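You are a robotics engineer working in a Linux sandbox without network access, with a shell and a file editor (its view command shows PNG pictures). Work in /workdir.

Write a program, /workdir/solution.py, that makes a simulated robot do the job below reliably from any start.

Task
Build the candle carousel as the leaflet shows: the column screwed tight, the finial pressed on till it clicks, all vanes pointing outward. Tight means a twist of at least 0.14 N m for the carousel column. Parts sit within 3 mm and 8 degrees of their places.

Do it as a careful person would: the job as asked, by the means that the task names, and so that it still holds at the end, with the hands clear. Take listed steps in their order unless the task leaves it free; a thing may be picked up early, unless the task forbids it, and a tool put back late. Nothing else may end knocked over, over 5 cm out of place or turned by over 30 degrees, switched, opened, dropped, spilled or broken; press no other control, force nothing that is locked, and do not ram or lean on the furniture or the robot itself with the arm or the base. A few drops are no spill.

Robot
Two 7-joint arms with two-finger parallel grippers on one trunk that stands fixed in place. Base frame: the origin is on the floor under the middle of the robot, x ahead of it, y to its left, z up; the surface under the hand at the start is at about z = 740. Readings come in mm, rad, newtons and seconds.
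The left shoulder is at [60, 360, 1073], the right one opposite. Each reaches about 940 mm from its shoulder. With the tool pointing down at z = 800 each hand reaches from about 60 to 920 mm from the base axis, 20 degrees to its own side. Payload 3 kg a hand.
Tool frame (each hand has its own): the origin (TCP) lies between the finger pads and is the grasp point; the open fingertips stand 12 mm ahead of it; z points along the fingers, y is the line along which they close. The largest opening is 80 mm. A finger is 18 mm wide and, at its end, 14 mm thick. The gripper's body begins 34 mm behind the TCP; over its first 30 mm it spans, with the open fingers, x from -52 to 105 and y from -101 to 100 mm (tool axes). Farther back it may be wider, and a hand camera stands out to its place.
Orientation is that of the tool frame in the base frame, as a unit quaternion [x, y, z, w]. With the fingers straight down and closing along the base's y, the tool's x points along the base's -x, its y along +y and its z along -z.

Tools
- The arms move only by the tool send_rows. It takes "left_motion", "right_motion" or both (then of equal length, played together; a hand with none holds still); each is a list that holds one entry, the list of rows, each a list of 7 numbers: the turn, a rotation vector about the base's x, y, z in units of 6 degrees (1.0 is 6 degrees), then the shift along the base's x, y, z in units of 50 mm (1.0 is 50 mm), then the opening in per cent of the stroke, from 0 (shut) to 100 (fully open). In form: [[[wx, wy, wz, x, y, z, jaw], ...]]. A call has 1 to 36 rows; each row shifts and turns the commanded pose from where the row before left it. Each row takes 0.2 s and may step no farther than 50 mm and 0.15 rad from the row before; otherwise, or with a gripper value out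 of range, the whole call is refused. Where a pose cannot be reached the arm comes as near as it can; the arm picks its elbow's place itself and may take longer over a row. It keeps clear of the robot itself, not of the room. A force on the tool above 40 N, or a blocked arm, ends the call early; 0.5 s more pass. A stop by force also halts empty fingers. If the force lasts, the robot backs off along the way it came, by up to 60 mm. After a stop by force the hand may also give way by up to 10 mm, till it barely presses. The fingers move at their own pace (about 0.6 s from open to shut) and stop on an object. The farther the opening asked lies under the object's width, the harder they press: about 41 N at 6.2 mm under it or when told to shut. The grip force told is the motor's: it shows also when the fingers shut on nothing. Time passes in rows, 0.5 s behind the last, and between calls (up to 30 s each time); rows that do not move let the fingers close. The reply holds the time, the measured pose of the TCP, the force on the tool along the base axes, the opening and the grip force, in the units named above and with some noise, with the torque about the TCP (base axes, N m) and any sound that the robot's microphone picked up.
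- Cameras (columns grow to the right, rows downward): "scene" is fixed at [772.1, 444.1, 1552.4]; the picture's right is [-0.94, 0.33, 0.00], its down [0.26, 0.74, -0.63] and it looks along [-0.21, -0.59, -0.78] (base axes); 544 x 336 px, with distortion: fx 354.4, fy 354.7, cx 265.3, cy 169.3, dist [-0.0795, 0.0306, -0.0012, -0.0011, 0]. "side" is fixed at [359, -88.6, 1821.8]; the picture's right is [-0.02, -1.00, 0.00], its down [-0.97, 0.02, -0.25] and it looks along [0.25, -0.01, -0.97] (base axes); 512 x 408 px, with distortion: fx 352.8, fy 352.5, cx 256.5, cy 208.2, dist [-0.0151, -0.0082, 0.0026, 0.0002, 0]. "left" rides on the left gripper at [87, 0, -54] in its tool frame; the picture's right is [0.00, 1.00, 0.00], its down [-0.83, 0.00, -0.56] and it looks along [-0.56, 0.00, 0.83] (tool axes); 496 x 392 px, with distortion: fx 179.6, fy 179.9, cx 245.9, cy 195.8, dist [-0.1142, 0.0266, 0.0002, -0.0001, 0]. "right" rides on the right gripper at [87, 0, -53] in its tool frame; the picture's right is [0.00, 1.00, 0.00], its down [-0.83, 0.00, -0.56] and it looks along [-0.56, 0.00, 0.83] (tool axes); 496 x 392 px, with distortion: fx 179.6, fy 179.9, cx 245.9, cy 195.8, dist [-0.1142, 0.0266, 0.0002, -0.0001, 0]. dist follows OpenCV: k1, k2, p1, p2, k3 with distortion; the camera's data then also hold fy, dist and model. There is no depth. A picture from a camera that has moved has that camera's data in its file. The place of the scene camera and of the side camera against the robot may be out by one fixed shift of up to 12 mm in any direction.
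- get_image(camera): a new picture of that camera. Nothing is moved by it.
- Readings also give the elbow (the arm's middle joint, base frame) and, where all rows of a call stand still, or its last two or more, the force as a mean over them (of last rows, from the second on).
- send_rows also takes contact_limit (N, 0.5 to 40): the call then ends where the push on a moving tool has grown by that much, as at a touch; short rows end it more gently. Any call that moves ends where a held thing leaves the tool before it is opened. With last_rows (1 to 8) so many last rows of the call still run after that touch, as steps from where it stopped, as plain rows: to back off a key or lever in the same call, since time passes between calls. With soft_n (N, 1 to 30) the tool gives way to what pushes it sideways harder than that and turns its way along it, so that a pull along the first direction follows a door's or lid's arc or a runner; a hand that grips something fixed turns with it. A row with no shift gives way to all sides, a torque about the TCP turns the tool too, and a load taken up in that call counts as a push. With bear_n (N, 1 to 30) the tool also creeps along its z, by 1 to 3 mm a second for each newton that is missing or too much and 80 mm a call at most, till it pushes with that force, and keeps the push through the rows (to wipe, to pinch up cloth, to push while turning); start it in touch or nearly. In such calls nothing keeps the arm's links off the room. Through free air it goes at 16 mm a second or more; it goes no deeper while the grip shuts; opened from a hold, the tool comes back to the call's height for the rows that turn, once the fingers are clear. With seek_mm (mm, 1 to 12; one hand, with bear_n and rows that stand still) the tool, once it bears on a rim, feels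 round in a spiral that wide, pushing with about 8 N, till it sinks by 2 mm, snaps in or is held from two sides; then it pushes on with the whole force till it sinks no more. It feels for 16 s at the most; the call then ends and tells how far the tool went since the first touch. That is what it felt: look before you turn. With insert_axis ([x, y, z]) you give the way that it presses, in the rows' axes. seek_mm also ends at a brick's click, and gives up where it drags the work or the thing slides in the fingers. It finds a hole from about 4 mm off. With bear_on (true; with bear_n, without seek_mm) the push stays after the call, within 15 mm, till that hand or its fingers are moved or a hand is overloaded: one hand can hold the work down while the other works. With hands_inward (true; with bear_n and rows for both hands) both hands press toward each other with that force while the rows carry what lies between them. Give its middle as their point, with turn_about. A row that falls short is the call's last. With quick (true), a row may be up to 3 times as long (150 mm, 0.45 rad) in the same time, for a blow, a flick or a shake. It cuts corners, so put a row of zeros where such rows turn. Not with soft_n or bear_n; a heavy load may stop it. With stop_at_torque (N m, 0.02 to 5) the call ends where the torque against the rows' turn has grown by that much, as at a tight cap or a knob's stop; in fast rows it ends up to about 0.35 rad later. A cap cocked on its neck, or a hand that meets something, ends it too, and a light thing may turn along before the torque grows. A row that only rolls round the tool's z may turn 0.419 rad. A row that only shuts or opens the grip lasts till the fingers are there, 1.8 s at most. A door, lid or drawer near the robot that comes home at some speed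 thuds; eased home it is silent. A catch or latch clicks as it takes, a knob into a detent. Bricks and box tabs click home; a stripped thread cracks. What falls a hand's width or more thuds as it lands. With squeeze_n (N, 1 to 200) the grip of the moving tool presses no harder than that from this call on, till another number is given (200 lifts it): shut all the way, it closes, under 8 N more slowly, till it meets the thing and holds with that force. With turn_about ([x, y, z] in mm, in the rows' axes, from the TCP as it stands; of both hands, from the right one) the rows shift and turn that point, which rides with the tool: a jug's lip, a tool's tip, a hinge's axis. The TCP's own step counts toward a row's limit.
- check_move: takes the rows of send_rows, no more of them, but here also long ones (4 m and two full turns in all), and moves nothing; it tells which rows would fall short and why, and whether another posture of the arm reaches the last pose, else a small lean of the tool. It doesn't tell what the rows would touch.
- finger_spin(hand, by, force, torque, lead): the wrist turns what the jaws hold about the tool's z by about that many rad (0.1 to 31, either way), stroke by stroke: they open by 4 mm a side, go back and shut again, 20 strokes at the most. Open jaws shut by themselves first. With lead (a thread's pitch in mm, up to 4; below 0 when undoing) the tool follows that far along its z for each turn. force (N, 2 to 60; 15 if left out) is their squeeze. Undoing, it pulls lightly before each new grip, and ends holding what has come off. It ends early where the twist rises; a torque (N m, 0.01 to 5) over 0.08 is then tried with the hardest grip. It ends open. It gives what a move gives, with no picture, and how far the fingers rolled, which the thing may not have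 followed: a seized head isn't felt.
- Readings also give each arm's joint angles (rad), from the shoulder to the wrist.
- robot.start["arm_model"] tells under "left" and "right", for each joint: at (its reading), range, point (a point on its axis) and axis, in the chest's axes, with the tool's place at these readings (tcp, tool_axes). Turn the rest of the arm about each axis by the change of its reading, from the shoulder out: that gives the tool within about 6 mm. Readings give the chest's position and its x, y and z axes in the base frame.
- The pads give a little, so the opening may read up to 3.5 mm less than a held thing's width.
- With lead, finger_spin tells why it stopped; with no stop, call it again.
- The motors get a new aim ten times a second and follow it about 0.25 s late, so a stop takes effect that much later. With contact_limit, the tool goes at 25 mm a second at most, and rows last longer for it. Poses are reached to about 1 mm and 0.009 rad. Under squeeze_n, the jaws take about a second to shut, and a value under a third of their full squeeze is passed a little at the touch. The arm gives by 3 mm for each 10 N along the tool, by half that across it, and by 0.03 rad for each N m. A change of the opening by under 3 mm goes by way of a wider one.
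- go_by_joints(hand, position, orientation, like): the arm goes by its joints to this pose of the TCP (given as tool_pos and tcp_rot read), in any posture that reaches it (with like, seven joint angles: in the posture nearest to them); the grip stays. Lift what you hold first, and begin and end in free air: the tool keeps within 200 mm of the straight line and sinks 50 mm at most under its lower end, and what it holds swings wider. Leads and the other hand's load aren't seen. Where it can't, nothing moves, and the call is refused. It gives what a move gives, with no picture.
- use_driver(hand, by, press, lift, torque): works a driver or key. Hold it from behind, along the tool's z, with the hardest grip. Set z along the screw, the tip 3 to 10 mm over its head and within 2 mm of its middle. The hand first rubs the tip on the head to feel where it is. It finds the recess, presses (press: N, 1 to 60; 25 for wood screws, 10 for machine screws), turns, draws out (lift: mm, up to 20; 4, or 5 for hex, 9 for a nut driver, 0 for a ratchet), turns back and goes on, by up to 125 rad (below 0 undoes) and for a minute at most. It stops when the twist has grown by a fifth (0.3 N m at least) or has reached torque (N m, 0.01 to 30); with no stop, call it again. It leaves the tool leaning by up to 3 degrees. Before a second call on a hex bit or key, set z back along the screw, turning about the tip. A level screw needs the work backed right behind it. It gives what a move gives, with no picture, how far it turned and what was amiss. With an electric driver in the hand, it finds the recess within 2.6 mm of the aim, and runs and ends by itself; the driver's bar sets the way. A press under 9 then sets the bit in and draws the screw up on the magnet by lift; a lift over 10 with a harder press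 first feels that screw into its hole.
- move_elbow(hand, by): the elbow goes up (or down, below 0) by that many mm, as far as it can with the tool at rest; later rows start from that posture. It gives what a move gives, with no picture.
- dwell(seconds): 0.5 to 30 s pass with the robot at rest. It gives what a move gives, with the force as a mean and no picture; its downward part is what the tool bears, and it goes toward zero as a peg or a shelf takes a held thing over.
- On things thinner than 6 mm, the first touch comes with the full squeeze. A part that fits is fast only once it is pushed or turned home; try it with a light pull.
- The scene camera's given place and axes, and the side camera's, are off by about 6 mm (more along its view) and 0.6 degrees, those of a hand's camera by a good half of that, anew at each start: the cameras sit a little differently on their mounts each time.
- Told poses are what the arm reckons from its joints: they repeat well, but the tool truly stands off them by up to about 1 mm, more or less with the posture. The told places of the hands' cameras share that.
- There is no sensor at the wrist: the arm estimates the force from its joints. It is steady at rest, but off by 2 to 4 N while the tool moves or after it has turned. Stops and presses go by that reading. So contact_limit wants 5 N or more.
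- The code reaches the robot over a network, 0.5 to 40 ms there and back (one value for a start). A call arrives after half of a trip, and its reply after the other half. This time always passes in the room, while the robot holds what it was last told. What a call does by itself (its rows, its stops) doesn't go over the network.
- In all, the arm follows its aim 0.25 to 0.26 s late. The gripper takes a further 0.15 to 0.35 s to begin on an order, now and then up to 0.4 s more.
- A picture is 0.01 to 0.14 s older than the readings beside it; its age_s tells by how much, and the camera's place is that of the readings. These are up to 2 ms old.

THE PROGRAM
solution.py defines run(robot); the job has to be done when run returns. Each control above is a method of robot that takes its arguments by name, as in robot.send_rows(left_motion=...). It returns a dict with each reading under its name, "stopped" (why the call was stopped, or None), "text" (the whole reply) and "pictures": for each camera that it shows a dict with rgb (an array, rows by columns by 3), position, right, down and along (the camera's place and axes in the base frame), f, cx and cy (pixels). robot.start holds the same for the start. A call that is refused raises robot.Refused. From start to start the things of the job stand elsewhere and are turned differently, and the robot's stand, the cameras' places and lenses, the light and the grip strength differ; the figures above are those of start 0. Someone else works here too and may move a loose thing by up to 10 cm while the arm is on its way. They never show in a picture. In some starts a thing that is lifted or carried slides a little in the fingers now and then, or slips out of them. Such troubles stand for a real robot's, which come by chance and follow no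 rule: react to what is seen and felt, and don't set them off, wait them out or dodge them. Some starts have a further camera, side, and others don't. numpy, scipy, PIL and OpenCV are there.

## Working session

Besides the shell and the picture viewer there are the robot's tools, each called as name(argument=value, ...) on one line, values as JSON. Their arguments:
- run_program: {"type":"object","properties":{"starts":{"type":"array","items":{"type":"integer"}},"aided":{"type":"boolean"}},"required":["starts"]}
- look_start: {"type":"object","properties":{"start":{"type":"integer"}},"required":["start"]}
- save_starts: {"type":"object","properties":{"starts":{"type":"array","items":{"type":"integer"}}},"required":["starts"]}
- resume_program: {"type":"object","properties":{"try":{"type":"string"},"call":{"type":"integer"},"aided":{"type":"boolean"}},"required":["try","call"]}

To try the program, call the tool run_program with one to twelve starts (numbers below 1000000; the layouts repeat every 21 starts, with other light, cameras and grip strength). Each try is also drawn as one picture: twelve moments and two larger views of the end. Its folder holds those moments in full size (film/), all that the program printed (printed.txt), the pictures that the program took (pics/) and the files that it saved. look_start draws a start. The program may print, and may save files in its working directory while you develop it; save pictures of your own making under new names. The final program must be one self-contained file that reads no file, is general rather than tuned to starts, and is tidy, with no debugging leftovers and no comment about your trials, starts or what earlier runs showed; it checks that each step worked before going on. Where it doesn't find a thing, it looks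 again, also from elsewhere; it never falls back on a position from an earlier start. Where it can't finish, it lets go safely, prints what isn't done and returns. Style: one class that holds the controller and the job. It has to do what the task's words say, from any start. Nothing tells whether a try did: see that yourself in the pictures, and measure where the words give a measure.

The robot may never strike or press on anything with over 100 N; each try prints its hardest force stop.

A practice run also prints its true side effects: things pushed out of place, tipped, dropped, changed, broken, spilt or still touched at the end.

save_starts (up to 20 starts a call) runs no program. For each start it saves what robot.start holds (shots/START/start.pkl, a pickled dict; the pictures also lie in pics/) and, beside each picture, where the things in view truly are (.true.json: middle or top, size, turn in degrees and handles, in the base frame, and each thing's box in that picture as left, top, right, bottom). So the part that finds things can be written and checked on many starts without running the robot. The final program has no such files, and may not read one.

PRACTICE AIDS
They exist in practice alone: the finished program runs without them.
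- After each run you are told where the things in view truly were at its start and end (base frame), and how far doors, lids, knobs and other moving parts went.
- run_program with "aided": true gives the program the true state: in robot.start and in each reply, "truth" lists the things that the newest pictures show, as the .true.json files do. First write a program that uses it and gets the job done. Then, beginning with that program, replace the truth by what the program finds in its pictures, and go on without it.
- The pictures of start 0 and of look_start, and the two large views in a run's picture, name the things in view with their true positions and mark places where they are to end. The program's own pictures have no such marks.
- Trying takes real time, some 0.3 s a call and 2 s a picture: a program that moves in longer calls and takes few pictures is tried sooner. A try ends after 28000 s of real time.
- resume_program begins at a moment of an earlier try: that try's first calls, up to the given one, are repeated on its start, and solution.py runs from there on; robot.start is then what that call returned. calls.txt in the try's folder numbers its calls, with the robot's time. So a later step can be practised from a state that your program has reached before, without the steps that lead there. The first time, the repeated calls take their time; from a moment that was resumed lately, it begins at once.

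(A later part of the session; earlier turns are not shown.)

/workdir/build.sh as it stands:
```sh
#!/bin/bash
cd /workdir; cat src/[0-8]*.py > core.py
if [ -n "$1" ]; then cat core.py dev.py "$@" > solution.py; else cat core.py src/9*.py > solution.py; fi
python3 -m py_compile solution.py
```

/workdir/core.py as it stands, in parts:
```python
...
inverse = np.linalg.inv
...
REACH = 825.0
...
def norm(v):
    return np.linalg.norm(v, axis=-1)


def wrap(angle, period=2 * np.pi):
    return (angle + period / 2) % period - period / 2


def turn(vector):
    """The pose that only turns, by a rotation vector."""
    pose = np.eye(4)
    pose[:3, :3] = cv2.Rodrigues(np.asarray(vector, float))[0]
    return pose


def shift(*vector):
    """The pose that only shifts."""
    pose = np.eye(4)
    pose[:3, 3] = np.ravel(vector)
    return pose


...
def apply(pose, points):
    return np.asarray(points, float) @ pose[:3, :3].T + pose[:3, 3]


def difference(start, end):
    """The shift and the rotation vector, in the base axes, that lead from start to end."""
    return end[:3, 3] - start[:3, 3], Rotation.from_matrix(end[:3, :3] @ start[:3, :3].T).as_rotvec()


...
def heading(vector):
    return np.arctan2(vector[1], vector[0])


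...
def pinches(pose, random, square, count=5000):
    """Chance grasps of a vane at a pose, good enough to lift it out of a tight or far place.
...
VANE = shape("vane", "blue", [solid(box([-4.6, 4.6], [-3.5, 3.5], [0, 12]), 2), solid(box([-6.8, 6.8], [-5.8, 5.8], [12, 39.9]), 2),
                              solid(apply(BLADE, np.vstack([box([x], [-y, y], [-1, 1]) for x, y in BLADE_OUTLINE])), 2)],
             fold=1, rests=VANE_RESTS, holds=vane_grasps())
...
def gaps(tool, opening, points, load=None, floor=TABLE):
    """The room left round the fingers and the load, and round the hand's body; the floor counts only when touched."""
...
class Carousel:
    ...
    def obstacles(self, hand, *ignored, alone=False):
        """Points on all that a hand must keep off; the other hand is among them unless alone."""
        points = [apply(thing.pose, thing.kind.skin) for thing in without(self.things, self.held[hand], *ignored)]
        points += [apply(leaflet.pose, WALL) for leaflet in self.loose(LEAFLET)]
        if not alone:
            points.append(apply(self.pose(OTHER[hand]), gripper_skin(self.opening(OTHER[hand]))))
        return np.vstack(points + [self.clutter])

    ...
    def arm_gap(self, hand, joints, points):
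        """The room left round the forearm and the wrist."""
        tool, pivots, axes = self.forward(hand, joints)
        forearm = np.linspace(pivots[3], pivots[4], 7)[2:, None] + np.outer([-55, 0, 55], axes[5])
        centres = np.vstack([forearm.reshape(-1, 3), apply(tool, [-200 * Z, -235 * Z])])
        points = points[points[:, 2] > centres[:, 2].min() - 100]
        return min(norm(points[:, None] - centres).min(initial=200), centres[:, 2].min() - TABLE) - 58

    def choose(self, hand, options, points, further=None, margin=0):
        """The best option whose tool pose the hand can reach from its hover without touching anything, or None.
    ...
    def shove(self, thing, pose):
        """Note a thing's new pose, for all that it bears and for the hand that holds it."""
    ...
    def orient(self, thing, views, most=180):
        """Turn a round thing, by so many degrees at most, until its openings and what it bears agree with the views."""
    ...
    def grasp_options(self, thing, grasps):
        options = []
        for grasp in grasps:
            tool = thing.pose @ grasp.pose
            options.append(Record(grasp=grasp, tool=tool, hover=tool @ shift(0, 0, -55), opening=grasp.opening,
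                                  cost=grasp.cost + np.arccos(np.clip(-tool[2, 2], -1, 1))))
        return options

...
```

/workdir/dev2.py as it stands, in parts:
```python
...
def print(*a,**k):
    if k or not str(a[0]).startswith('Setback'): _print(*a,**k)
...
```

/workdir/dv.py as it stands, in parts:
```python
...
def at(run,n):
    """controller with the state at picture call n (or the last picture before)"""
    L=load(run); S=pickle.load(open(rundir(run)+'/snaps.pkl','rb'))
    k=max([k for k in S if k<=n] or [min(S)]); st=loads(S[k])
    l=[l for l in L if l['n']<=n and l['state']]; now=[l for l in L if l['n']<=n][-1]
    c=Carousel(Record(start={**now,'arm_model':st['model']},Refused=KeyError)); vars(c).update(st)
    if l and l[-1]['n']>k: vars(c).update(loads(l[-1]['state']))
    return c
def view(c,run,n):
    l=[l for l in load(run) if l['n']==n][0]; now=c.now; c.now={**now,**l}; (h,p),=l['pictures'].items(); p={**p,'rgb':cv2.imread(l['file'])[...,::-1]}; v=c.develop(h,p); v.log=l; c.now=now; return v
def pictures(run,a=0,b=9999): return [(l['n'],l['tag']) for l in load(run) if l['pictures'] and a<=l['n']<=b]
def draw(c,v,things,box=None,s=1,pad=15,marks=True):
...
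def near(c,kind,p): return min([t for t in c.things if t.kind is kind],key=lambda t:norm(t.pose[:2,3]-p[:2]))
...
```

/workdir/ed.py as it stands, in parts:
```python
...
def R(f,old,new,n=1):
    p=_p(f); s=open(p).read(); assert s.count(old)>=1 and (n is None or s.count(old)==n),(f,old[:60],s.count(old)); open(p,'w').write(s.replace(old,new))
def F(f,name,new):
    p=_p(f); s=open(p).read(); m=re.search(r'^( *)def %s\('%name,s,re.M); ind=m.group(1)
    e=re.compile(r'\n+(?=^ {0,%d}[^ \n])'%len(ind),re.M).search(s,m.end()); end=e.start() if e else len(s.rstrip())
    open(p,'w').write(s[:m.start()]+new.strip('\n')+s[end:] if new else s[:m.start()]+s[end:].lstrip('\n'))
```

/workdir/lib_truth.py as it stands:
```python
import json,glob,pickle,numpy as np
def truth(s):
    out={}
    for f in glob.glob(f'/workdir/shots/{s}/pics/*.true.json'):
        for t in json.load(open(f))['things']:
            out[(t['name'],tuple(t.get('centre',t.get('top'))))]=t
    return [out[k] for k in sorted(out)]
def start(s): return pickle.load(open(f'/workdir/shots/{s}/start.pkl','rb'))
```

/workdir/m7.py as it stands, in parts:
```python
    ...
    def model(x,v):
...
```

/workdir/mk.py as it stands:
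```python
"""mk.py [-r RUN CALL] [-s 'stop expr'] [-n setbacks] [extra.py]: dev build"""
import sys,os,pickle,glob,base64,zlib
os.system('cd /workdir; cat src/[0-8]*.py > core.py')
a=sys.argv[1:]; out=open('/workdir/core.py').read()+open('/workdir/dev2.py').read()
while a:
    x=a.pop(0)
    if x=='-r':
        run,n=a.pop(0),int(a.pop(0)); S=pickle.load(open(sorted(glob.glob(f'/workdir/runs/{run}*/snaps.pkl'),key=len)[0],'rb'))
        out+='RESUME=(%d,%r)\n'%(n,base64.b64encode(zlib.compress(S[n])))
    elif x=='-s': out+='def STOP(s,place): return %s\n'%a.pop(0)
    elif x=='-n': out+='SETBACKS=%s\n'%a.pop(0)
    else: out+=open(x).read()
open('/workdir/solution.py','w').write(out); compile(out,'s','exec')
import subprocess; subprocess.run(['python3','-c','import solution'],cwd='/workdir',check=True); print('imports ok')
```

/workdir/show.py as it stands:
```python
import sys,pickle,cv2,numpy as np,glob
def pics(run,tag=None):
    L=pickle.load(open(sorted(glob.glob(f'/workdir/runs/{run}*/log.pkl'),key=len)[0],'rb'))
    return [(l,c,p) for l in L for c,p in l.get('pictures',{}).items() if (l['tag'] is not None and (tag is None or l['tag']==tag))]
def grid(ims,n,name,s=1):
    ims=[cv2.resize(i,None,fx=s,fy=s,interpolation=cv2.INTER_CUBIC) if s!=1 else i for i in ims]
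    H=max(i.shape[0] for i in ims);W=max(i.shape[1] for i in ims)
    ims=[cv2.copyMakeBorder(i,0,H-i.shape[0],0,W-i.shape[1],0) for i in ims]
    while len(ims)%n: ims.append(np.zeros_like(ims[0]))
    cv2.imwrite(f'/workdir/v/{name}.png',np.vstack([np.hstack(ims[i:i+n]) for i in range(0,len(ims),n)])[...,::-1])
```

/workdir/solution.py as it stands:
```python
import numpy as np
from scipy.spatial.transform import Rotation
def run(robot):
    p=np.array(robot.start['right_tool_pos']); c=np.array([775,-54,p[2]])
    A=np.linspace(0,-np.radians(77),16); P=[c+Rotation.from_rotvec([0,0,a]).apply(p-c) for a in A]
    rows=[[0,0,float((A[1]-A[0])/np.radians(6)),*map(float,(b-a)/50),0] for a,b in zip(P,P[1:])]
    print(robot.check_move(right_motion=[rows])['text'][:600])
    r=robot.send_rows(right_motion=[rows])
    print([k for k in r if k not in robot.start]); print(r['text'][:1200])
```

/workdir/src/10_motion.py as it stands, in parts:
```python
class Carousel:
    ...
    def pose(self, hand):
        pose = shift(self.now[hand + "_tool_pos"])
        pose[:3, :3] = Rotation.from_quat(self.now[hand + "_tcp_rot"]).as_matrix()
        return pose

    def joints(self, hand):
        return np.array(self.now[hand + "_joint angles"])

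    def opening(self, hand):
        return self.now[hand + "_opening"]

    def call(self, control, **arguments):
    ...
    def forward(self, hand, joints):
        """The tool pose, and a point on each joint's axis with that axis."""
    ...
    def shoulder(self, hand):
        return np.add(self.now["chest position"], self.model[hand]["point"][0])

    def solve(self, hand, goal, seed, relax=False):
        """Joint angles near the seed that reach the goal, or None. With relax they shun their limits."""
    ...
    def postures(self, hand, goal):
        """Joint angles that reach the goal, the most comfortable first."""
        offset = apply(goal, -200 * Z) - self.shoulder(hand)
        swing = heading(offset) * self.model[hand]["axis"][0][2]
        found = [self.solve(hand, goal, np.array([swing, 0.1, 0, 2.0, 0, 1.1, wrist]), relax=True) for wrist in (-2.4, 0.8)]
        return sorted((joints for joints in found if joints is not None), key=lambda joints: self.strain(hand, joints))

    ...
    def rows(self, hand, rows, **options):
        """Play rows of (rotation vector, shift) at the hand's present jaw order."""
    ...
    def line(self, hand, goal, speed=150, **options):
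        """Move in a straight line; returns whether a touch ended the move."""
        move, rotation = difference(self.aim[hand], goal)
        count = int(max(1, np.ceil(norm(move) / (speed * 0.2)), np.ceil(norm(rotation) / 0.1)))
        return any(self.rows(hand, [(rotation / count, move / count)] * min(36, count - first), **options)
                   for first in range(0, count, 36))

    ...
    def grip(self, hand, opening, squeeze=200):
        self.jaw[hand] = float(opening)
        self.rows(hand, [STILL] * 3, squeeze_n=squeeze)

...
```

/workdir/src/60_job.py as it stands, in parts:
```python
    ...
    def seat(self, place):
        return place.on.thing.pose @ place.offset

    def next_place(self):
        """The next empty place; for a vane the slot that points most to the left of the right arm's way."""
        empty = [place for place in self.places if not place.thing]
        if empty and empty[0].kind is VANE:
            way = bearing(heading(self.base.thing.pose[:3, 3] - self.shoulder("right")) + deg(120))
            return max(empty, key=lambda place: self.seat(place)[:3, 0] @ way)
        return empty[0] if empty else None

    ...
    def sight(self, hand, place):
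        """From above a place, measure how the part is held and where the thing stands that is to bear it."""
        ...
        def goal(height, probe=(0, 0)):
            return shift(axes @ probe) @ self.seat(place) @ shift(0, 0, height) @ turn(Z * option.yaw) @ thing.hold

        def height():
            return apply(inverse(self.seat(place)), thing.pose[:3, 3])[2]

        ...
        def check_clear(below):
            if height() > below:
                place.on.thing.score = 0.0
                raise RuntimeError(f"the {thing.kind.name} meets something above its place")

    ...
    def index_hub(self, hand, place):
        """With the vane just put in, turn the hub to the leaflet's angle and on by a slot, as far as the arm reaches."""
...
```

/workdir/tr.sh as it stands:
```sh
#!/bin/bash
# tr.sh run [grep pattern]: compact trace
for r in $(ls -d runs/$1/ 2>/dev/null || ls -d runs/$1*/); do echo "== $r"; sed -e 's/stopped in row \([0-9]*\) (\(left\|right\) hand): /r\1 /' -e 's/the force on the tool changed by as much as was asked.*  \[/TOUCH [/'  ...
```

```bash
cd /workdir && cat ed.py; cat > e.py <<'E'
from ed import *
R('10','''        stopped = self.call(control, **arguments)["stopped"]
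        self.aim[hand] = self.pose(hand) if stopped else reached
''','''        reply = self.call(control, **arguments)
        stopped = reply["stopped"]
        self.aim[hand] = self.pose(hand) if stopped or "out of reach" in reply["text"] else reached
''')
F('60','index_hub','''    def index_hub(self, hand, place):
        """With the vane just put in, turn the hub to the leaflet's angle and on by a slot, as far as the arm reaches."""
        hub, more = place.on.thing, self.next_place()

        def turned(angle):
            return shift(hub.pose[:3, 3]) @ turn(Z * angle) @ shift(-hub.pose[:3, 3])

        self.line(hand, shift(0, 0, self.pose(hand)[2, 3] + 1 - self.aim[hand][2, 3]) @ self.aim[hand], 20)
        start = self.aim[hand]
        angle = wrap(heading(self.base.thing.pose[:3, 0]) + deg(30) - heading(hub.pose[:3, 0]), deg(60))
        angle -= deg(60) if more else 0
        while angle < 0 and self.solve(hand, turned(angle) @ start, self.joints(hand)) is None:
            angle += deg(5 if more else 60)
        poses = [turned(part) @ start for part in np.linspace(0, angle, 3 + int(abs(angle) / 0.1))]
        self.rows(hand, [difference(*pair)[::-1] for pair in zip(poses, poses[1:])])
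        self.shove(hub, turned(difference(start, self.aim[hand])[1][2]) @ hub.pose)
        self.grip(hand, self.opening(hand) + 4)
        self.call("dwell", seconds=2)
''')
R('60','''            self.orient(parent, views, most=24)
        elif''','''            self.orient(parent, views)
        elif''')
R('60','''        misses = []
        for _ in range(3):
            self.sight(hand, place)
            self.line(hand, goal(50))
            self.line(hand, goal(seat.entry + 14), 60, contact_limit=8)
''','''        def check_clear(below):
            if height() > below:
                place.on.thing.score = 0.0
                raise RuntimeError(f"the {thing.kind.name} meets something above its place")

        misses = []
        for _ in range(3):
            self.sight(hand, place)
            self.line(hand, goal(50))
            for force in (8, 13):
                if not self.line(hand, goal(seat.entry + 14), 60, contact_limit=force):
                    break
            check_clear(seat.entry + 18)
''')
R('60','''                if height() > seat.entry + 6:
                    place.on.thing.score = 0.0
                    raise RuntimeError(f"the {thing.kind.name} meets something above its place")
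''','''                check_clear(seat.entry + 6)
''')
E
python3 e.py; cat src/02_const*; cat src/30_plan*; grep -n "def pinches" -B2 -A45 src/06_shapes*
```

```text
"""tiny edit helper: R(file, old, new); F(file, name, newtext) replaces a whole def"""
import re,glob
def _p(f): return glob.glob(f'/workdir/src/{f}*')[0] if f[0].isdigit() else '/workdir/'+f
def R(f,old,new,n=1):
    p=_p(f); s=open(p).read(); assert s.count(old)>=1 and (n is None or s.count(old)==n),(f,old[:60],s.count(old)); open(p,'w').write(s.replace(old,new))
def F(f,name,new):
    p=_p(f); s=open(p).read(); m=re.search(r'^( *)def %s\('%name,s,re.M); ind=m.group(1)
    e=re.compile(r'\n+(?=^ {0,%d}[^ \n])'%len(ind),re.M).search(s,m.end()); end=e.start() if e else len(s.rstrip())
    open(p,'w').write(s[:m.start()]+new.strip('\n')+s[end:] if new else s[:m.start()]+s[end:].lstrip('\n'))

TABLE = 740.0
STILL = (np.zeros(3), np.zeros(3))
STRAIGHTEST_ELBOW = 0.6
REACH = 825.0
OTHER = {"left": "right", "right": "left"}
COMPASS = np.float32([np.cos(np.arange(10) * np.pi / 5), np.sin(np.arange(10) * np.pi / 5)])
PLAUSIBLE, SURE = 0.5, 0.7
GAMMA = 2.2

# How far a fit may move a pose: along x, y, z and about them.
FREE = [10, 10, 10, 0.3, 0.3, 0.3]
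RESTING = [10, 10, 0.1, 0.002, 0.002, 0.3]
ROCKING = [10, 10, 0.15, 0.02, 0.02, 0.3]
HELD_DOWN = [1, 1, 0.3, 0.02, 0.02, 0.03]
LEVEL = [10, 10, 5, 0.002, 0.002, 0.3]

# Views of the table: hand, the camera's x and y, and the way that it looks.
STATIONS = [("left", 450, 130, 0), ("left", 600, 420, -60), ("right", 450, -620, 0), ("right", 450, -370, 0),
            ("right", 450, -120, 0), ("right", 680, -60, -60), ("right", 700, -560, 45)]
PARKING = {"left": (400, 500, 1080), "right": (400, -580, 1080)}

# Heights above a part's seat: where it first can touch, below which it is in, and where the hand stops; and the push.
SEATS = {"holder": Record(entry=4, inside=2.2, stop=0, force=6),
         "tealight": Record(entry=11, inside=8.5, stop=3, force=6),
         "column": Record(entry=12, inside=8.5, stop=5.5, force=6),
         "hub": Record(entry=24, inside=12, stop=0, force=6),
         "finial": Record(entry=8, inside=2.5, stop=0, force=18),
         "vane": Record(entry=12, inside=7, stop=-1.5, force=6)}
PITCH = 1.5 / (2 * np.pi)
SETBACKS = 40

    # ---------------------------------------------------------------- planning

    def obstacles(self, hand, *ignored, alone=False):
        """Points on all that a hand must keep off; the other hand is among them unless alone."""
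        points = [apply(thing.pose, thing.kind.skin) for thing in without(self.things, self.held[hand], *ignored)]
        points += [apply(leaflet.pose, WALL) for leaflet in self.loose(LEAFLET)]
        if not alone:
            points.append(apply(self.pose(OTHER[hand]), gripper_skin(self.opening(OTHER[hand]))))
        return np.vstack(points + [self.clutter])

    def load(self, hand):
        """What the hand holds, as boxes in the tool frame."""
        if not self.held[hand]:
            return None
        parts = [apply(inverse(self.held[hand].hold), part.corners) for part in self.held[hand].kind.solids]
        return np.array([[corners.min(0), corners.max(0)] for corners in parts])

    def arm_gap(self, hand, joints, points):
        """The room left round the forearm and the wrist."""
        tool, pivots, axes = self.forward(hand, joints)
        forearm = np.linspace(pivots[3], pivots[4], 7)[2:, None] + np.outer([-55, 0, 55], axes[5])
        centres = np.vstack([forearm.reshape(-1, 3), apply(tool, [-200 * Z, -235 * Z])])
        points = points[points[:, 2] > centres[:, 2].min() - 100]
        return min(norm(points[:, None] - centres).min(initial=200), centres[:, 2].min() - TABLE) - 58

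    def choose(self, hand, options, points, further=None, margin=0):
        """The best option whose tool pose the hand can reach from its hover without touching anything, or None.

        further(option) gives what an option costs later on, or None where it leads nowhere. After setbacks in a row
        the costs are blurred, so that the same choice isn't made again.
        """
        def guess(option):
            blur = 0.2 * np.clip(self.streak - 1, 0, 4) * self.random.normal()
            return option.cost + blur + 0.15 * norm(difference(self.aim[hand], option.tool)[1])

        near = [option for option in options if max(norm(apply(pose, -207 * Z) - self.shoulder(hand))
                                                    for pose in (option.tool, option.hover)) < REACH]
        best, successes = None, 0
        for cost, option in sorted(((guess(option), option) for option in near), key=lambda pair: pair[0]):
            if best and (cost + 0.3 > best.total or successes > 7):
                break
            if min(gaps(option.tool, option.opening, points)) < 0:
                continue
            fingers, body = np.min([gaps(pose, option.opening, points)
                                    for pose in np.linspace(option.tool, option.hover, 3)], 0)
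            cost += 0.35 * max(0, 4 - fingers) + 0.08 * max(0, 15 - body)
            if fingers < 0 or body < margin or (best and cost + 0.3 > best.total):
                continue
            for joints in self.postures(hand, option.tool):
                hovering = self.solve(hand, option.hover, joints)
                if hovering is not None and min(self.arm_gap(hand, posture, points) for posture in (joints, hovering)) > 0:
                    later = further(option) if further else 0
                    if later is not None:
                        total = cost + later + self.strain(hand, joints)
                        successes += 1
                        if not best or total < best.total:
                            best = Record(**vars(option), joints=hovering, posture=joints, total=total)
                    break
        return best

    def detours(self, hand, pose, posture, floor):
        """Stops above and beside a tool pose, each with its joint angles."""
        inward = heading(self.shoulder(hand) - pose[:3, 3])
        asides = [0 * Z, -70 * pose[:3, 2], -160 * pose[:3, 2]] + [90 * bearing(inward + deg(90 * k)) for k in range(4)]
        for aside, height in itertools.product(asides, {0, max(0, floor - pose[2, 3]), 40, 90, 150, 220, 300}):
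            stop = shift(aside + height * Z) @ pose
            if norm(aside) + height > 10 and stop[2, 3] < 1200 and (joints := self.solve(hand, stop, posture)) is not None:
                yield stop, joints

    def route(self, hand, goal, joints, floor, margin):
        """The stops of a short clear way by the joints to a goal, or None. It rather keeps above floor."""
        points, load = self.obstacles(hand), self.load(hand)
        stops = [(self.aim[hand], self.joints(hand)), (goal, joints)]

        def room(posture):
            tool = self.forward(hand, posture)[0]
            return tool[:3, 3], min(*gaps(tool, self.opening(hand), points, load, TABLE + 10),
                                    self.arm_gap(hand, posture, points))

        def free(posture):
            point, gap = room(posture)
            return gap > min(margin, *(spare - 1.5 + margin * norm(point - place) / 100 for place, spare in tight))

        def clear(start, end):
            count = np.abs(end[1] - start[1]).max() / 0.05 + norm(end[0][:3, 3] - start[0][:3, 3]) / 20
            return all(map(free, self.random.permutation(np.linspace(start[1], end[1], int(count) + 2))))

        tight = [room(posture) for _, posture in stops]
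        home = fingers_down(PARKING[hand])
        extra = [stop for end in stops for stop in self.detours(hand, *end, floor)] + [(home, self.postures(hand, home)[0])]
        stops += [stop for stop in extra if free(stop[1])]
        places, postures = np.array([pose[:3, 3] for pose, _ in stops]), np.array([posture for _, posture in stops])
        ways, swings = places[:, None] - places, np.abs(postures[:, None] - postures).max(2)
        sweeps = np.clip(norm(ways[..., :2]) / 100 + np.maximum(0, swings - 0.8), 0, 3)
        costs = 1 + swings / 2 + norm(ways) / 300 + sweeps * np.maximum(0, floor - np.minimum.outer(*[places[:, 2]] * 2)) / 25
        if load is not None:
            risks = np.maximum(0, places[:, 2] - floor - 60) / 150 + self.brink(places)
            costs += np.add.outer(risks, risks) / 2
        passed = set()
        for _ in range(300):
            following = dijkstra(costs, indices=1, return_predecessors=True)[1]
            path = [0]
            while path[-1] not in (1, -9999):
                path.append(following[path[-1]])
            if path[-1] != 1:
                break
            for one, other in zip(path, path[1:]):
                if (one, other) not in passed and not clear(stops[one], stops[other]):
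                    costs[one, other] = costs[other, one] = np.inf
                    costs[[stop for stop in (one, other) if stop > 1]] += 0.2
                    break
                passed.add((one, other))
            else:
                return [stops[stop] for stop in path[1:]]
        return None

    def travel(self, hand, goal, joints, floor=TABLE + 75):
        """Go round all that is known to a goal; where no way is found or the robot refuses it, try another."""
        for higher, margin in ((0, 15), (90, 8), (200, 3)):
            if norm(goal[:3, 3] - self.aim[hand][:3, 3]) < 2 and np.abs(joints - self.joints(hand)).max() < 0.05:
                return
            stops = self.route(hand, goal, joints, floor + higher, margin)
            if stops and all(self.swing(hand, *stop) for stop in stops):
                return
        raise RuntimeError(f"the {hand} hand has no clear way")

    def is_parked(self, hand):
        return norm(self.aim[hand][:3, 3] - PARKING[hand]) < 20

    def park(self, hand):
        if not self.is_parked(hand):
            goal = fingers_down(PARKING[hand])
            self.travel(hand, goal, self.postures(hand, goal)[0])

    def brink(self, points):
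        """A cost for being so near the table's front edge that a part that falls there may roll off."""
        return np.maximum(0, self.table[:, 0].min() + 190 - points[:, 0]) / 60

    def free_spots(self):
        """A few roomy places on the table that both hands reach, away from the carousel: (cost, point)."""
        spots = self.table[(self.table[:, 0] > 370) & (self.table[:, 0] < 720)]
        known = [apply(thing.pose, thing.kind.skin) for thing in without(self.things, *self.held.values())]
        room = KDTree(np.vstack(known + [self.clutter])[:, :2]).query(spots[:, :2])[0]
        far = np.max([norm(spots[:, :2] - self.shoulder(hand)[:2]) for hand in HANDS], 0)
        costs = (np.maximum(0, 85 - room) / 15 + np.maximum(0, far - 660) / 60 + self.brink(spots)
                 + np.maximum(0, 290 - norm(spots - self.base.thing.pose[:3, 3])) / 60 + (room < 45) * 99)
        found = []
        while len(found) < 5 and costs.min() < 99:
            found.append((costs.min(), spots[np.argmin(costs)]))
            costs[norm(spots - found[-1][1]) < 70] = 99
        return found
82-
83-
84:def pinches(pose, random, square, count=5000):
85-    """Chance grasps of a vane at a pose, good enough to lift it out of a tight or far place.
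86-
87-    It may turn as the fingers shut, unless they are to be square to its post, as a vane in a slot needs them.
88-    """
89-    found, skin = [], apply(pose, VANE.skin)
90-    for pinch in random.integers(2 if square else len(PINCHES), size=count):
91-        face, half, thickness, limit, cost = PINCHES[pinch]
92-        face, miss = pose @ face, unit(np.r_[random.normal(size=2), 0]) * random.uniform(0, 0 if square else limit)
93-        closing = (face @ turn(deg(miss)))[:3, 2] * random.choice([-1, 1])
94-        lean, depth, play, *spot = random.uniform([-50, 3, 2.5, -1, -1], [50, 10, 7, 1, 1])
95-        tool = frame(apply(face, [*np.multiply(spot, half), 0]), closing[2] * closing - Z, closing)
96-        tool = tool @ turn(Y * deg(lean)) @ shift(0, 0, depth - 12)
97-        for _ in range(2):
98-            local = apply(inverse(tool), skin)
99-            between = np.r_[local[(np.abs(local[:, 0]) < 11) & (local[:, 2] < 14), 1], 0]
100-            width = np.ptp(between)
101-            tool = tool @ shift(0, (between.min() + between.max()) / 2, 0)
102-            lowest = tool[2, 3] + 12 * tool[2, 2] - np.abs(tool[2, :2]) @ [9, width / 2 + play + 14]
103-            tool = shift(0, 0, max(0, TABLE + 3 - lowest)) @ tool
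104-        pads, line = apply(inverse(face) @ tool, PAD), (inverse(face) @ tool)[:3, 1]
105-        overlap = np.sum(np.all(np.abs(pads - pads[:, 2:] * line / line[2])[:, :2] < half, 1))
106-        if overlap >= 5 and width < 76 and tool[2, 2] < -0.5:
107-            found.append(Record(role="pinch", width=width, opening=min(80, width + 2 * play), pose=inverse(pose) @ tool,
108-                                cost=cost + norm(miss) / 15 + 8 / overlap + (7 - play) / 4 + ((width - thickness) / 22) ** 2))
109-    return found
110-
111-
112-def shape(name, tint, solids, tinted=None, marks=(), fold=0, rests=(np.eye(4),), falls=(), holds=(), contrast=None):
113-    """A kind of thing. It looks the same fold times in a turn about its z (0: always).
114-
115-    rests are its usual poses on the table; falls are the tilts, in degrees, at which it may lie after a fall.
116-    """
117-    tinted = range(len(solids)) if tinted is None else tinted
118-    groups = [part.edges for part in solids] + list(marks)
119-    owner = np.concatenate([np.full(len(edges), i) for i, edges in enumerate(groups)])
120-    corners = np.vstack([part.corners for part in solids])
121-    coloured = np.vstack([solids[i].corners for i in tinted])
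122-    size = norm(np.ptp(coloured, axis=0))
123-    falls = [shift(0, 0, -apply(fall, corners)[:, 2].min()) @ fall for fall in (turn(-Y * deg(tilt)) for tilt in falls)]
124-    return Record(name=name, tint=tint, solids=solids, edges=np.concatenate(groups), owner=owner,
125-                  tinted=np.isin(owner, tinted), corners=corners, core=spread(coloured, 26), size=size,
126-                  middle=(coloured.min(0) + coloured.max(0)) / 2, fold=fold, rests=rests, lies=[*rests, *falls],
127-                  grasps=holds, contrast=contrast or tint, skin=np.vstack([part.skin for part in solids]))
128-
129-
```

```bash
cd /workdir && ./build.sh >/dev/null; python3 mk.py; ./tr.sh 029_start60 . 170 | awk '($1>=30 && $1<=62) || ($1>=980 && $1<=1002)'; cat > a.py <<'E'
from dv import *
import time
run='029_start60'
c=at(run,830)
t=near(c,VANE,np.array([888,-502]))
print(t.pose, [ (x.kind.name,x.pose[:3,3]) for x in c.things if norm(x.pose[:2,3]-t.pose[:2,3])<250])
pts=c.obstacles('right',alone=True)
t0=time.time(); G=pinches(t.pose,c.random,None,count=40000); print(len(G),time.time()-t0)
O=c.grasp_options(t,G)
d=np.array([[norm(apply(p,-207*Z)-c.shoulder('right')) for p in (o.tool,o.hover)] for o in O]).max(1)
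print('reach',(d<REACH).sum(),np.sort(d)[:10])
O=[o for o,x in zip(O,d) if x<REACH]
g=np.array([gaps(o.tool,o.opening,pts) for o in O]); print('fingers',(g[:,0]>0).sum(),'body',(g[:,1]>0).sum(),'both',(g.min(1)>0).sum())
for o,x in zip(O,g):
    if x.min()>0:
        P=c.postures('right',o.tool); print(x,o.tool[:3,2],'%.1f'%o.cost,len(P),[round(c.arm_gap('right',j,pts)) for j in P],c.choose('right',[o],pts) is not None)
ims=[draw(c,view(c,run,n),[t]) for n,_ in pictures(run,40,46)+pictures(run,819,830)][:6]
grid(ims,3,'a')
E
python3 a.py | head -60
```

```text
imports ok
  30 79 put_down right
  36 89 set_aside vane[882 -510 751]
  36 89 take right vane[882 -510 751] (array([24., -15., 9.]), 48, 58)12.8
  40 112 locate vane 1 0.77/0.77 moved [0.3 0.1 -0. ] err [0.6 -0.3 -0.3] tilt 90/90
  44 117 locate vane 2 0.78/0.78 moved [-0.1 0.1 -0.1] err [0.5 -0.2 -0.4] tilt 90/90
  46 123 SETBACK the grip on the vane is 0 mm wide
  49 127 make_room
  49 127 search vane[882 -510 751]
  54 136 -> vane[888 -501 750] 2 0.81 err [0.6 0.5 -0.6] tilt 90/90
  54 136 search vane[510 0 751]
  59 144 -> vane[509 7 751] 2 0.78 err [0. -0.1 -0.2] tilt 90/90
  59 144 set_aside vane[888 -501 750]
  59 144 mount holder
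  59 144 take right holder[401 -23 746] ('top', 0.0, 1, 0)1.2
  62 164 locate holder 1 0.92/0.92 moved [-0.1 1.9 0. ] err [0.8 2.1 0.4] tilt 0/0
 982 1669 -> vane[888 -502 751] 2 0.79 err [-0. -0. -0.4] tilt 88/90
 982 1669 set_aside vane[888 -502 751]
 982 1669 SETBACK no hand gets at a vane
 982 1669 mount vane
 982 1669 search vane[888 -502 751]
 986 1687 -> vane[888 -502 751] 2 0.75 err [0.1 -0.2 -0.3] tilt 90/90
 986 1687 set_aside vane[888 -502 751]
 986 1687 take right vane[888 -502 751] (array([55., -18., 14.]), 8, 18)6.9
 989 1698 locate vane 1 0.76/0.76 moved [0.4 0.1 -0. ] err [0.4 -0. -0.3] tilt 90/90
 993 1703 locate vane 2 0.75/0.73 moved [-0.1 0.2 0. ] err [0.3 0.2 -0.3] tilt 90/90
 996 1709 put_down right
 998 1719 ! go_by_joints stopped (right hand): the held thing left the tool; the commanded pose is now the measured thud [861.8 -325.5 975.8] F [-1.4, 5.2, 3.2]
 998 1719 SETBACK the vane slipped out
1000 1723 survey
[[   0.56    0.07    0.82  855.12]
 [  -0.82   -0.1     0.57 -486.95]
 [   0.12   -0.99    0.    745.67]
 [   0.      0.      0.      1.  ]] [('leaflet', array([ 833.45, -249.2 ,  740.  ])), ('rack', array([ 722.88, -485.14,  739.9 ])), ('vane', array([ 855.12, -486.95,  745.67]))]
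5197 9.763971090316772
reach 2484 [696.36 696.97 697.04 697.11 697.76 699.1  699.18 699.51 699.57 699.59]
fingers 1909 body 5 both 5
[3.83 1.15] [ 0.32  0.33 -0.89] 3.1 0 [] False
[2.09 0.05] [ 0.23  0.27 -0.93] 5.2 0 [] False
[4.19 0.68] [ 0.23  0.28 -0.93] 4.5 0 [] False
[2.67 1.99] [ 0.28  0.24 -0.93] 4.7 0 [] False
[3.54 0.34] [ 0.34  0.15 -0.93] 6.6 0 [] False
```

View /workdir/v/a.png

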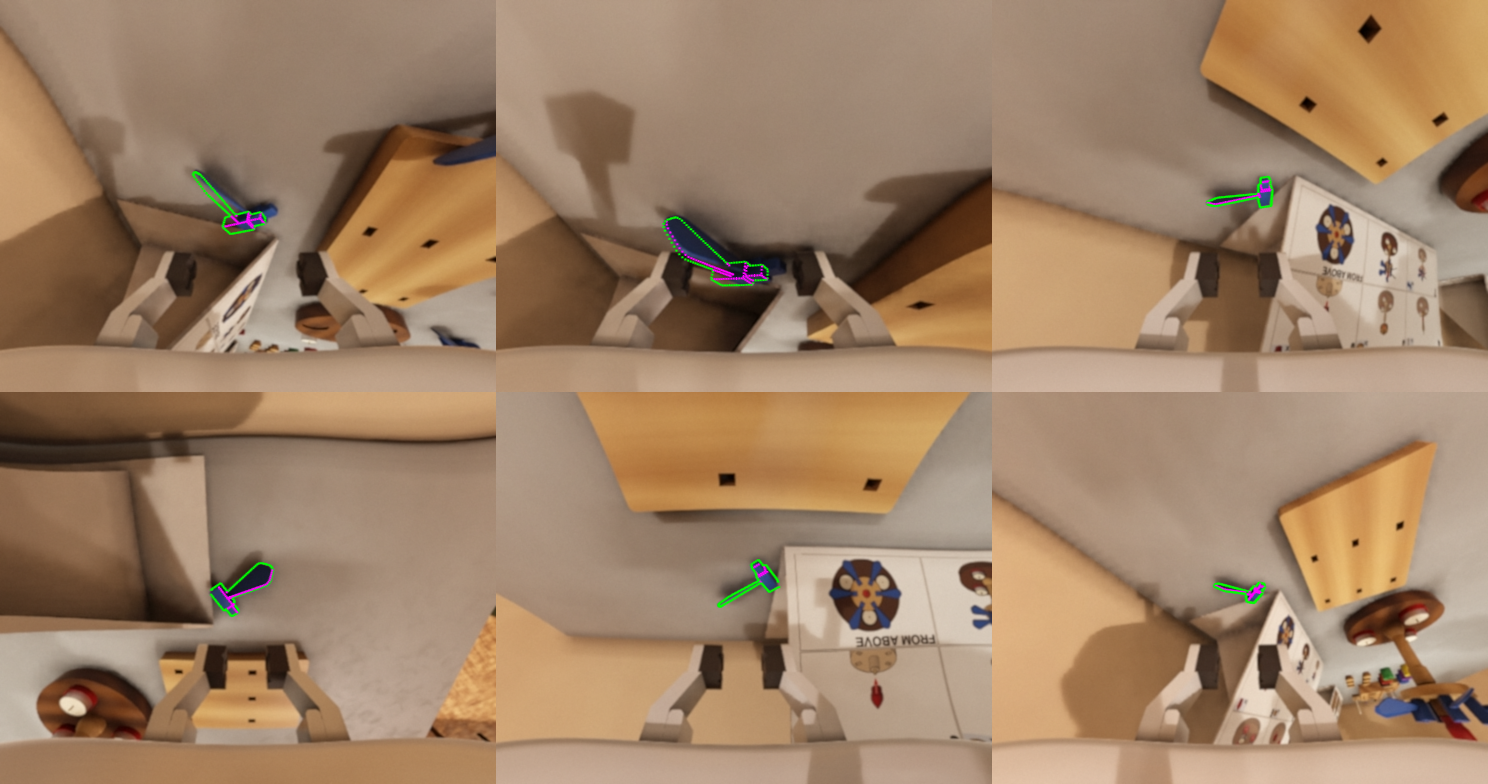

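```bash
cd /workdir && grep -n "def gaps" -B25 -A22 src/06_shapes* src/05_math* src/07_optics* | cut -d- -f3- | head -90; grep -n "^WALL\|^LEAFLET\|^PINCHES" -A6 src/06_shapes*
```

```text
PRINTS = np.array([(281, 64, 10, 135, 0.6), (217, 132, 31, 47, 1), (216, -1, 26, 40, 0.5), (215, -134, 25, 39, 0.45),
                   (114, 132, 16, 25, 0.45), (115, -1, 16, 24, 0.45), (104, -134, 10, 23, 0.25),
                   (57, 132, 12, 20, 0.5), (26, 132, 14, 20, 0.45), (69, -1, 14, 24, 0.8), (29, -1, 18, 28, 1),
                   (45, -134, 36, 36, 1)])

CAMERA_MOUNT = shift(86.65, 0, -53.55) @ turn(Z * deg(90)) @ turn(X * deg(-34.25))


def gripper(opening):
    """The hand as boxes (low corner, high corner) in the tool frame; the camera's come last."""
    boxes = []
    for side in (-1, 1):
        boxes.append([[-9, side * opening / 2, -10], [9, side * (opening / 2 + 14), 12]])
        boxes.append([[-10.5, side * (opening / 2 + 2), -34], [10.5, side * (opening / 2 + 27), -10]])
    boxes += [[[-31, -102, -100], [31, 102, -34]], [[-53, -40, -100], [-30, 40, -36]],
              [[-50, -50, -200], [50, 50, -100]],
              [[30, -12, -105], [75, 12, -55]], [[64, -20, -80], [106, 20, -34]]]
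    return np.sort(boxes, axis=1)


def gripper_skin(opening):
    return np.vstack([box(*(np.linspace(low, high, int((high - low) / 9) + 2) for low, high in part.T))
                      for part in gripper(opening)])


src/06_shapes.py:212:def gaps(tool, opening, points, load=None, floor=TABLE):
    """The room left round the fingers and the load, and round the hand's body; the floor counts only when touched."""
    boxes = gripper(opening)
    if load is not None:
        boxes = np.concatenate([boxes, load])
    local = apply(inverse(tool), points[norm(points - apply(tool, -50 * Z)) < 220])
    room = np.maximum(boxes[:, None, 0] - local, local - boxes[:, None, 1]).max(2).min(1, initial=99)
    room[4:9] -= 3
    height = tool[2, 3] + np.sum(np.min(boxes * tool[2, :3], 1), 1) - floor - 1.5
    height[4:9] -= 3.2
    room = np.where(height < 0, np.minimum(room, height), room)
    return np.delete(room, np.s_[4:9]).min(), room[4:9].min()


def fitting(kind, hold, width, role, margin=1.5):
    """The grasps of a role that leave room for a hand which has this hold already; only the small finial's may lean."""
    other = apply(hold, gripper_skin(width + 14))
    return [grasp for grasp in kind.grasps if grasp.role == role and (grasp.cost == 0 or kind is FINIAL)
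            and min(gaps(grasp.pose, grasp.opening, other, floor=-np.inf)) > margin]


def layings(kind, hold, width):
    """How a hand with this hold can lay a thing on the table: (cost, pose). A flat thing falls upright from a slant."""
147:PINCHES = [(frame(26 * Z, Y, Z), (6.8, 14), 12, 20, 0), (frame(35 * Z, X, Z), (5.8, 5), 14, 40, 0),
148-           (frame(10 * Z, X, Z), (4.5, 10), 14, 40, 0.3), (frame(20 * Z, Z, Y), (5.5, 4.5), 40, 25, 0),
149-           (BLADE @ shift(46 * X), (16, 12), 2, 55, 0.3), (BLADE @ shift(22 * X), (8, 7), 2, 55, 0.6)]
150-PAD = box(np.linspace(-6.5, 6.5, 5), [0], np.linspace(-3, 9.5, 5))
151-VANE_RESTS = [shift(0, 0, 7) @ turn(Y * deg(-7)) @ turn(X * deg(90 * side)) for side in (-1, 1)] + [shift(0, 0, 5)]
152-
153-BASE = shape("base", "brown", [solid(lathe((92, 0), (92, BASE_TOP), sides=96), 5),
--
182:LEAFLET = shape("leaflet", "white", [solid(np.vstack([apply(SHEET, box([0, 297], [-210, 210], [0])),
183-                                                      box([-2, 210], [-210, 210], [0])]), 6)], fold=1)
184:WALL = box([180], np.arange(-800, 800, 20), np.arange(0, 500, 20))
185-
186-# What is printed on the sheet, as ellipses: the middle, the half axes and the darkness.
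187-PRINTS = np.array([(281, 64, 10, 135, 0.6), (217, 132, 31, 47, 1), (216, -1, 26, 40, 0.5), (215, -134, 25, 39, 0.45),
188-                   (114, 132, 16, 25, 0.45), (115, -1, 16, 24, 0.45), (104, -134, 10, 23, 0.25),
189-                   (57, 132, 12, 20, 0.5), (26, 132, 14, 20, 0.45), (69, -1, 14, 24, 0.8), (29, -1, 18, 28, 1),
190-                   (45, -134, 36, 36, 1)])
```

```bash
cd /workdir && for d in runs/02[3-9]_*; do n=$(grep -c "no hand gets" $d/trace.txt 2>/dev/null); [ "$n" != "0" ] && echo $d $n $(tail -1 $d/printed.txt | cut -c1-60) $(grep -B1 "no hand gets" $d/trace.txt | head -1); done; grep -h "take.*array" runs/02[89]_*/trace.txt | awk '{print $NF, $0}' | sed 's/^[0-9]*)//' | sort -n -r | head -14 | cut -c1-130; ./tr.sh 029_start55 . 170 | awk '$1>=50 && $1<=80'
```

```text
runs/023_start18 2 The carousel is built. 189 282 set_aside tealight[865 328 774]
runs/023_start25 11 Not done: vane. 841 1144 set_aside vane[ 950 -483 751]
runs/026_start1 AttributeError: type object 'Dev' has no attribute 'draw_nea
runs/026_start14 AttributeError: type object 'Dev' has no attribute 'draw_nea
runs/026_start16 AttributeError: type object 'Dev' has no attribute 'draw_nea
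runs/026_start5 AttributeError: type object 'Dev' has no attribute 'draw_nea
runs/026_start9 AttributeError: type object 'Dev' has no attribute 'draw_nea
runs/029_start60 22 The carousel is built. 818 1116 set_aside vane[ 888 -501 750]
12.8   36   89   take right vane[ 882 -510  751] (array([ 24., -15.,   9.]), 48, 58)12.8
12.5   32   70   take right vane[ 761 -302  751] (array([ 31., -11.,  31.]), 75, 80)12.5
11.3  872 1157   take right vane[ 927 -471  751] (array([ 17., -13.,  26.]), 32, 43)11.3
9.5  923 1156   take right vane[ 928 -471  751] (array([ 27., -11.,  20.]), 19, 30)9.5
8.0  739  941   take right vane[ 919 -495  751] (array([ 45., -11.,  19.]), 22, 31)8.0
7.5  948 1222   take right vane[ 919 -451  751] (array([53., -8., 21.]), 13, 19)7.5
7.1  819 1049   take right vane[ 925 -498  751] (array([ 33., -10.,  19.]), 15, 28)7.1
6.9  986 1687   take right vane[ 888 -502  751] (array([ 55., -18.,  14.]), 8, 18)6.9
5.7  902 1132   take right vane[ 924 -498  751] (array([ -1., -11.,   3.]), 15, 26)5.7
5.7   20   55   take right vane[ 738 -383  749] (array([30., -8., 40.]), 75, 80)5.7
5.4   20   56   take right vane[ 713 -267  751] (array([ -1., -12.,  39.]), 16, 22)5.4
5.2 1049 1382   take right vane[ 844 -495  756] (array([22., -4., 41.]), 58, 68)5.2
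5.1  913 1195   take right vane[ 813 -476  757] (array([-1., -6., 42.]), 15, 29)5.1
5.1   16   21   take right vane[ 669 -264  751] (array([  2., -12.,  36.]), 17, 28)5.1
  50 111 take left holder[440 -253 746] ('top', 0.0, 1, 0)0.8
  54 119 locate holder 1 0.98/0.98 moved [-0.7 0.5 0. ] err [-1.1 -0.5 0.4] tilt 0/0
  58 124 locate holder 2 0.96/0.94 moved [0. 0.2 -0. ] err [-1.1 -0.4 0.4] tilt 0/0
  60 127 insert left holder
  66 132 hold left 0.84 op 43.1 off [0.2 -0. 0.4] [-0. -0.2 0. ] err [-0.5 -0.9 0. ] tilt 0/0
  66 132 MISSED base 2 0.03/0.04 moved [0. 0. 0.] err [-83.4 38.5 0. ] tilt 0/0
  66 132 SETBACK the base isn't where it was
  67 134 put_down left
  72 144 find_carousel
  72 144 search base[575 -145 752]
  77 155 -> base[657 -184 752] 2 0.77 err [-1.2 -0.1 -0.2] tilt 0/0
  77 155 locate base 2 0.78/0.84 moved [0.1 0.1 -0.2] err [-1. -0.1 -0.4] tilt 0/0
  77 155 make_room
  77 155 search vane[390 220 751]grep: runs/026_start1/trace.txt: No such file or directory
grep: runs/026_start14/trace.txt: No such file or directory
grep: runs/026_start16/trace.txt: No such file or directory
grep: runs/026_start5/trace.txt: No such file or directory
grep: runs/026_start9/trace.txt: No such file or directory
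```

```bash
cd /workdir && cat > a.py <<'E'
from dv import *
run='029_start60'
c=at(run,830)
for q4 in (0.1,0.3,0.45,0.6,0.8):
    q=np.array([0.1,0.5,0.1,q4,0.2,1.2,0.3]); tool,P,A=c.forward('right',q)
    print(q4,[round(norm(p-c.shoulder('right'))) for p in P],[apply(inverse(tool),p) for p in P[4:]])
t=near(c,VANE,np.array([888,-502]))
O=c.grasp_options(t,pinches(t.pose,c.random,None,count=3000))
def stretch(pose):
    x,y,z=apply(inverse(pose@shift(0,0,-207)),c.shoulder('right')); return np.hypot(np.hypot(x,y)-88,z)
r=sorted((stretch(o.tool),len(c.postures('right',o.tool))) for o in O)
print([(round(a),b) for a,b in r if 660<a<760][::3])
print(c.model['right'])
E
python3 a.py
```

```text
0.1 [0, 0, 316, 327, 707, 707, 828] [array([  83.98,  -25.99, -207.02]), array([  83.98,  -25.99, -207.02]), array([  -0.03,    0.03, -100.  ])]
0.3 [0, 0, 316, 327, 717, 717, 832] [array([  83.98,  -25.99, -207.02]), array([  83.98,  -25.99, -207.02]), array([  -0.03,    0.03, -100.  ])]
0.45 [0, 0, 316, 327, 719, 719, 829] [array([  83.98,  -25.99, -207.02]), array([  83.98,  -25.99, -207.02]), array([  -0.03,    0.03, -100.  ])]
0.6 [0, 0, 316, 327, 718, 718, 822] [array([  83.98,  -25.99, -207.02]), array([  83.98,  -25.99, -207.02]), array([  -0.03,    0.03, -100.  ])]
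0.8 [0, 0, 316, 327, 709, 709, 806] [array([  83.98,  -25.99, -207.02]), array([  83.98,  -25.99, -207.02]), array([  -0.03,    0.03, -100.  ])]
[(671, 1), (672, 2), (673, 1), (675, 2), (676, 2), (677, 1), (678, 1), (678, 2), (679, 1), (680, 2), (681, 1), (681, 1), (682, 1), (683, 2), (684, 1), (684, 1), (684, 2), (685, 2), (685, 1), (686, 2), (687, 2), (688, 1), (689, 2), (691, 2), (693, 2), (694, 2), (695, 2), (697, 1), (699, 1), (699, 1), (702, 2), (704, 1), (704, 1), (706, 1), (707, 2), (708, 1), (710, 2), (711, 2), (712, 1), (713, 1), (714, 2), (715, 2), (716, 2), (718, 0), (720, 0), (721, 0), (722, 0), (723, 0), (724, 0), (725, 0), (728, 0), (730, 0), (730, 0), (731, 0), (733, 0), (734, 0), (735, 0), (736, 0), (737, 0), (738, 0), (738, 0), (739, 0), (740, 0), (741, 0), (742, 0), (744, 0), (744, 0), (745, 0), (747, 0), (748, 0), (748, 0), (749, 0), (750, 0), (751, 0), (753, 0), (753, 0), (754, 0), (756, 0), (756, 0), (758, 0)]
{'at': [-0.0843, -0.7114, 0.05009, 2.78223, 0.03752, 1.07024, -0.06458], 'range': [[-2.86234, 2.86234], [-1.72788, 1.72788], [-2.86234, 2.86234], [0.10472, 3.03687], [-2.86234, 2.86234], [-0.57596, 3.12414], [-3.64774, 2.07694]], 'point': [[60.0, -360.0, 0.0], [60.0, -360.0, 0.0], [-145.6, -342.6, 239.4], [-83.0, -343.8, 293.1], [292.9, -364.9, 181.3], [292.9, -364.9, 181.3], [380.7, -370.5, 74.3]], 'axis': [[0.0, 0.0, 1.0], [0.0842, 0.9965, 0.0], [-0.6506, 0.0549, 0.7574], [0.0463, 0.9984, -0.0326], [0.8756, -0.0563, -0.4797], [0.0644, 0.9979, 0.0003], [0.0003, 0.0003, -1.0]], 'slides': [False, False, False, False, False, False, False], 'tcp': [380.7, -370.5, -25.7], 'tool_axes': [[-1.0, -0.0002, -0.0003], [-0.0002, 1.0, 0.0003], [0.0003, 0.0003, -1.0]]}
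```

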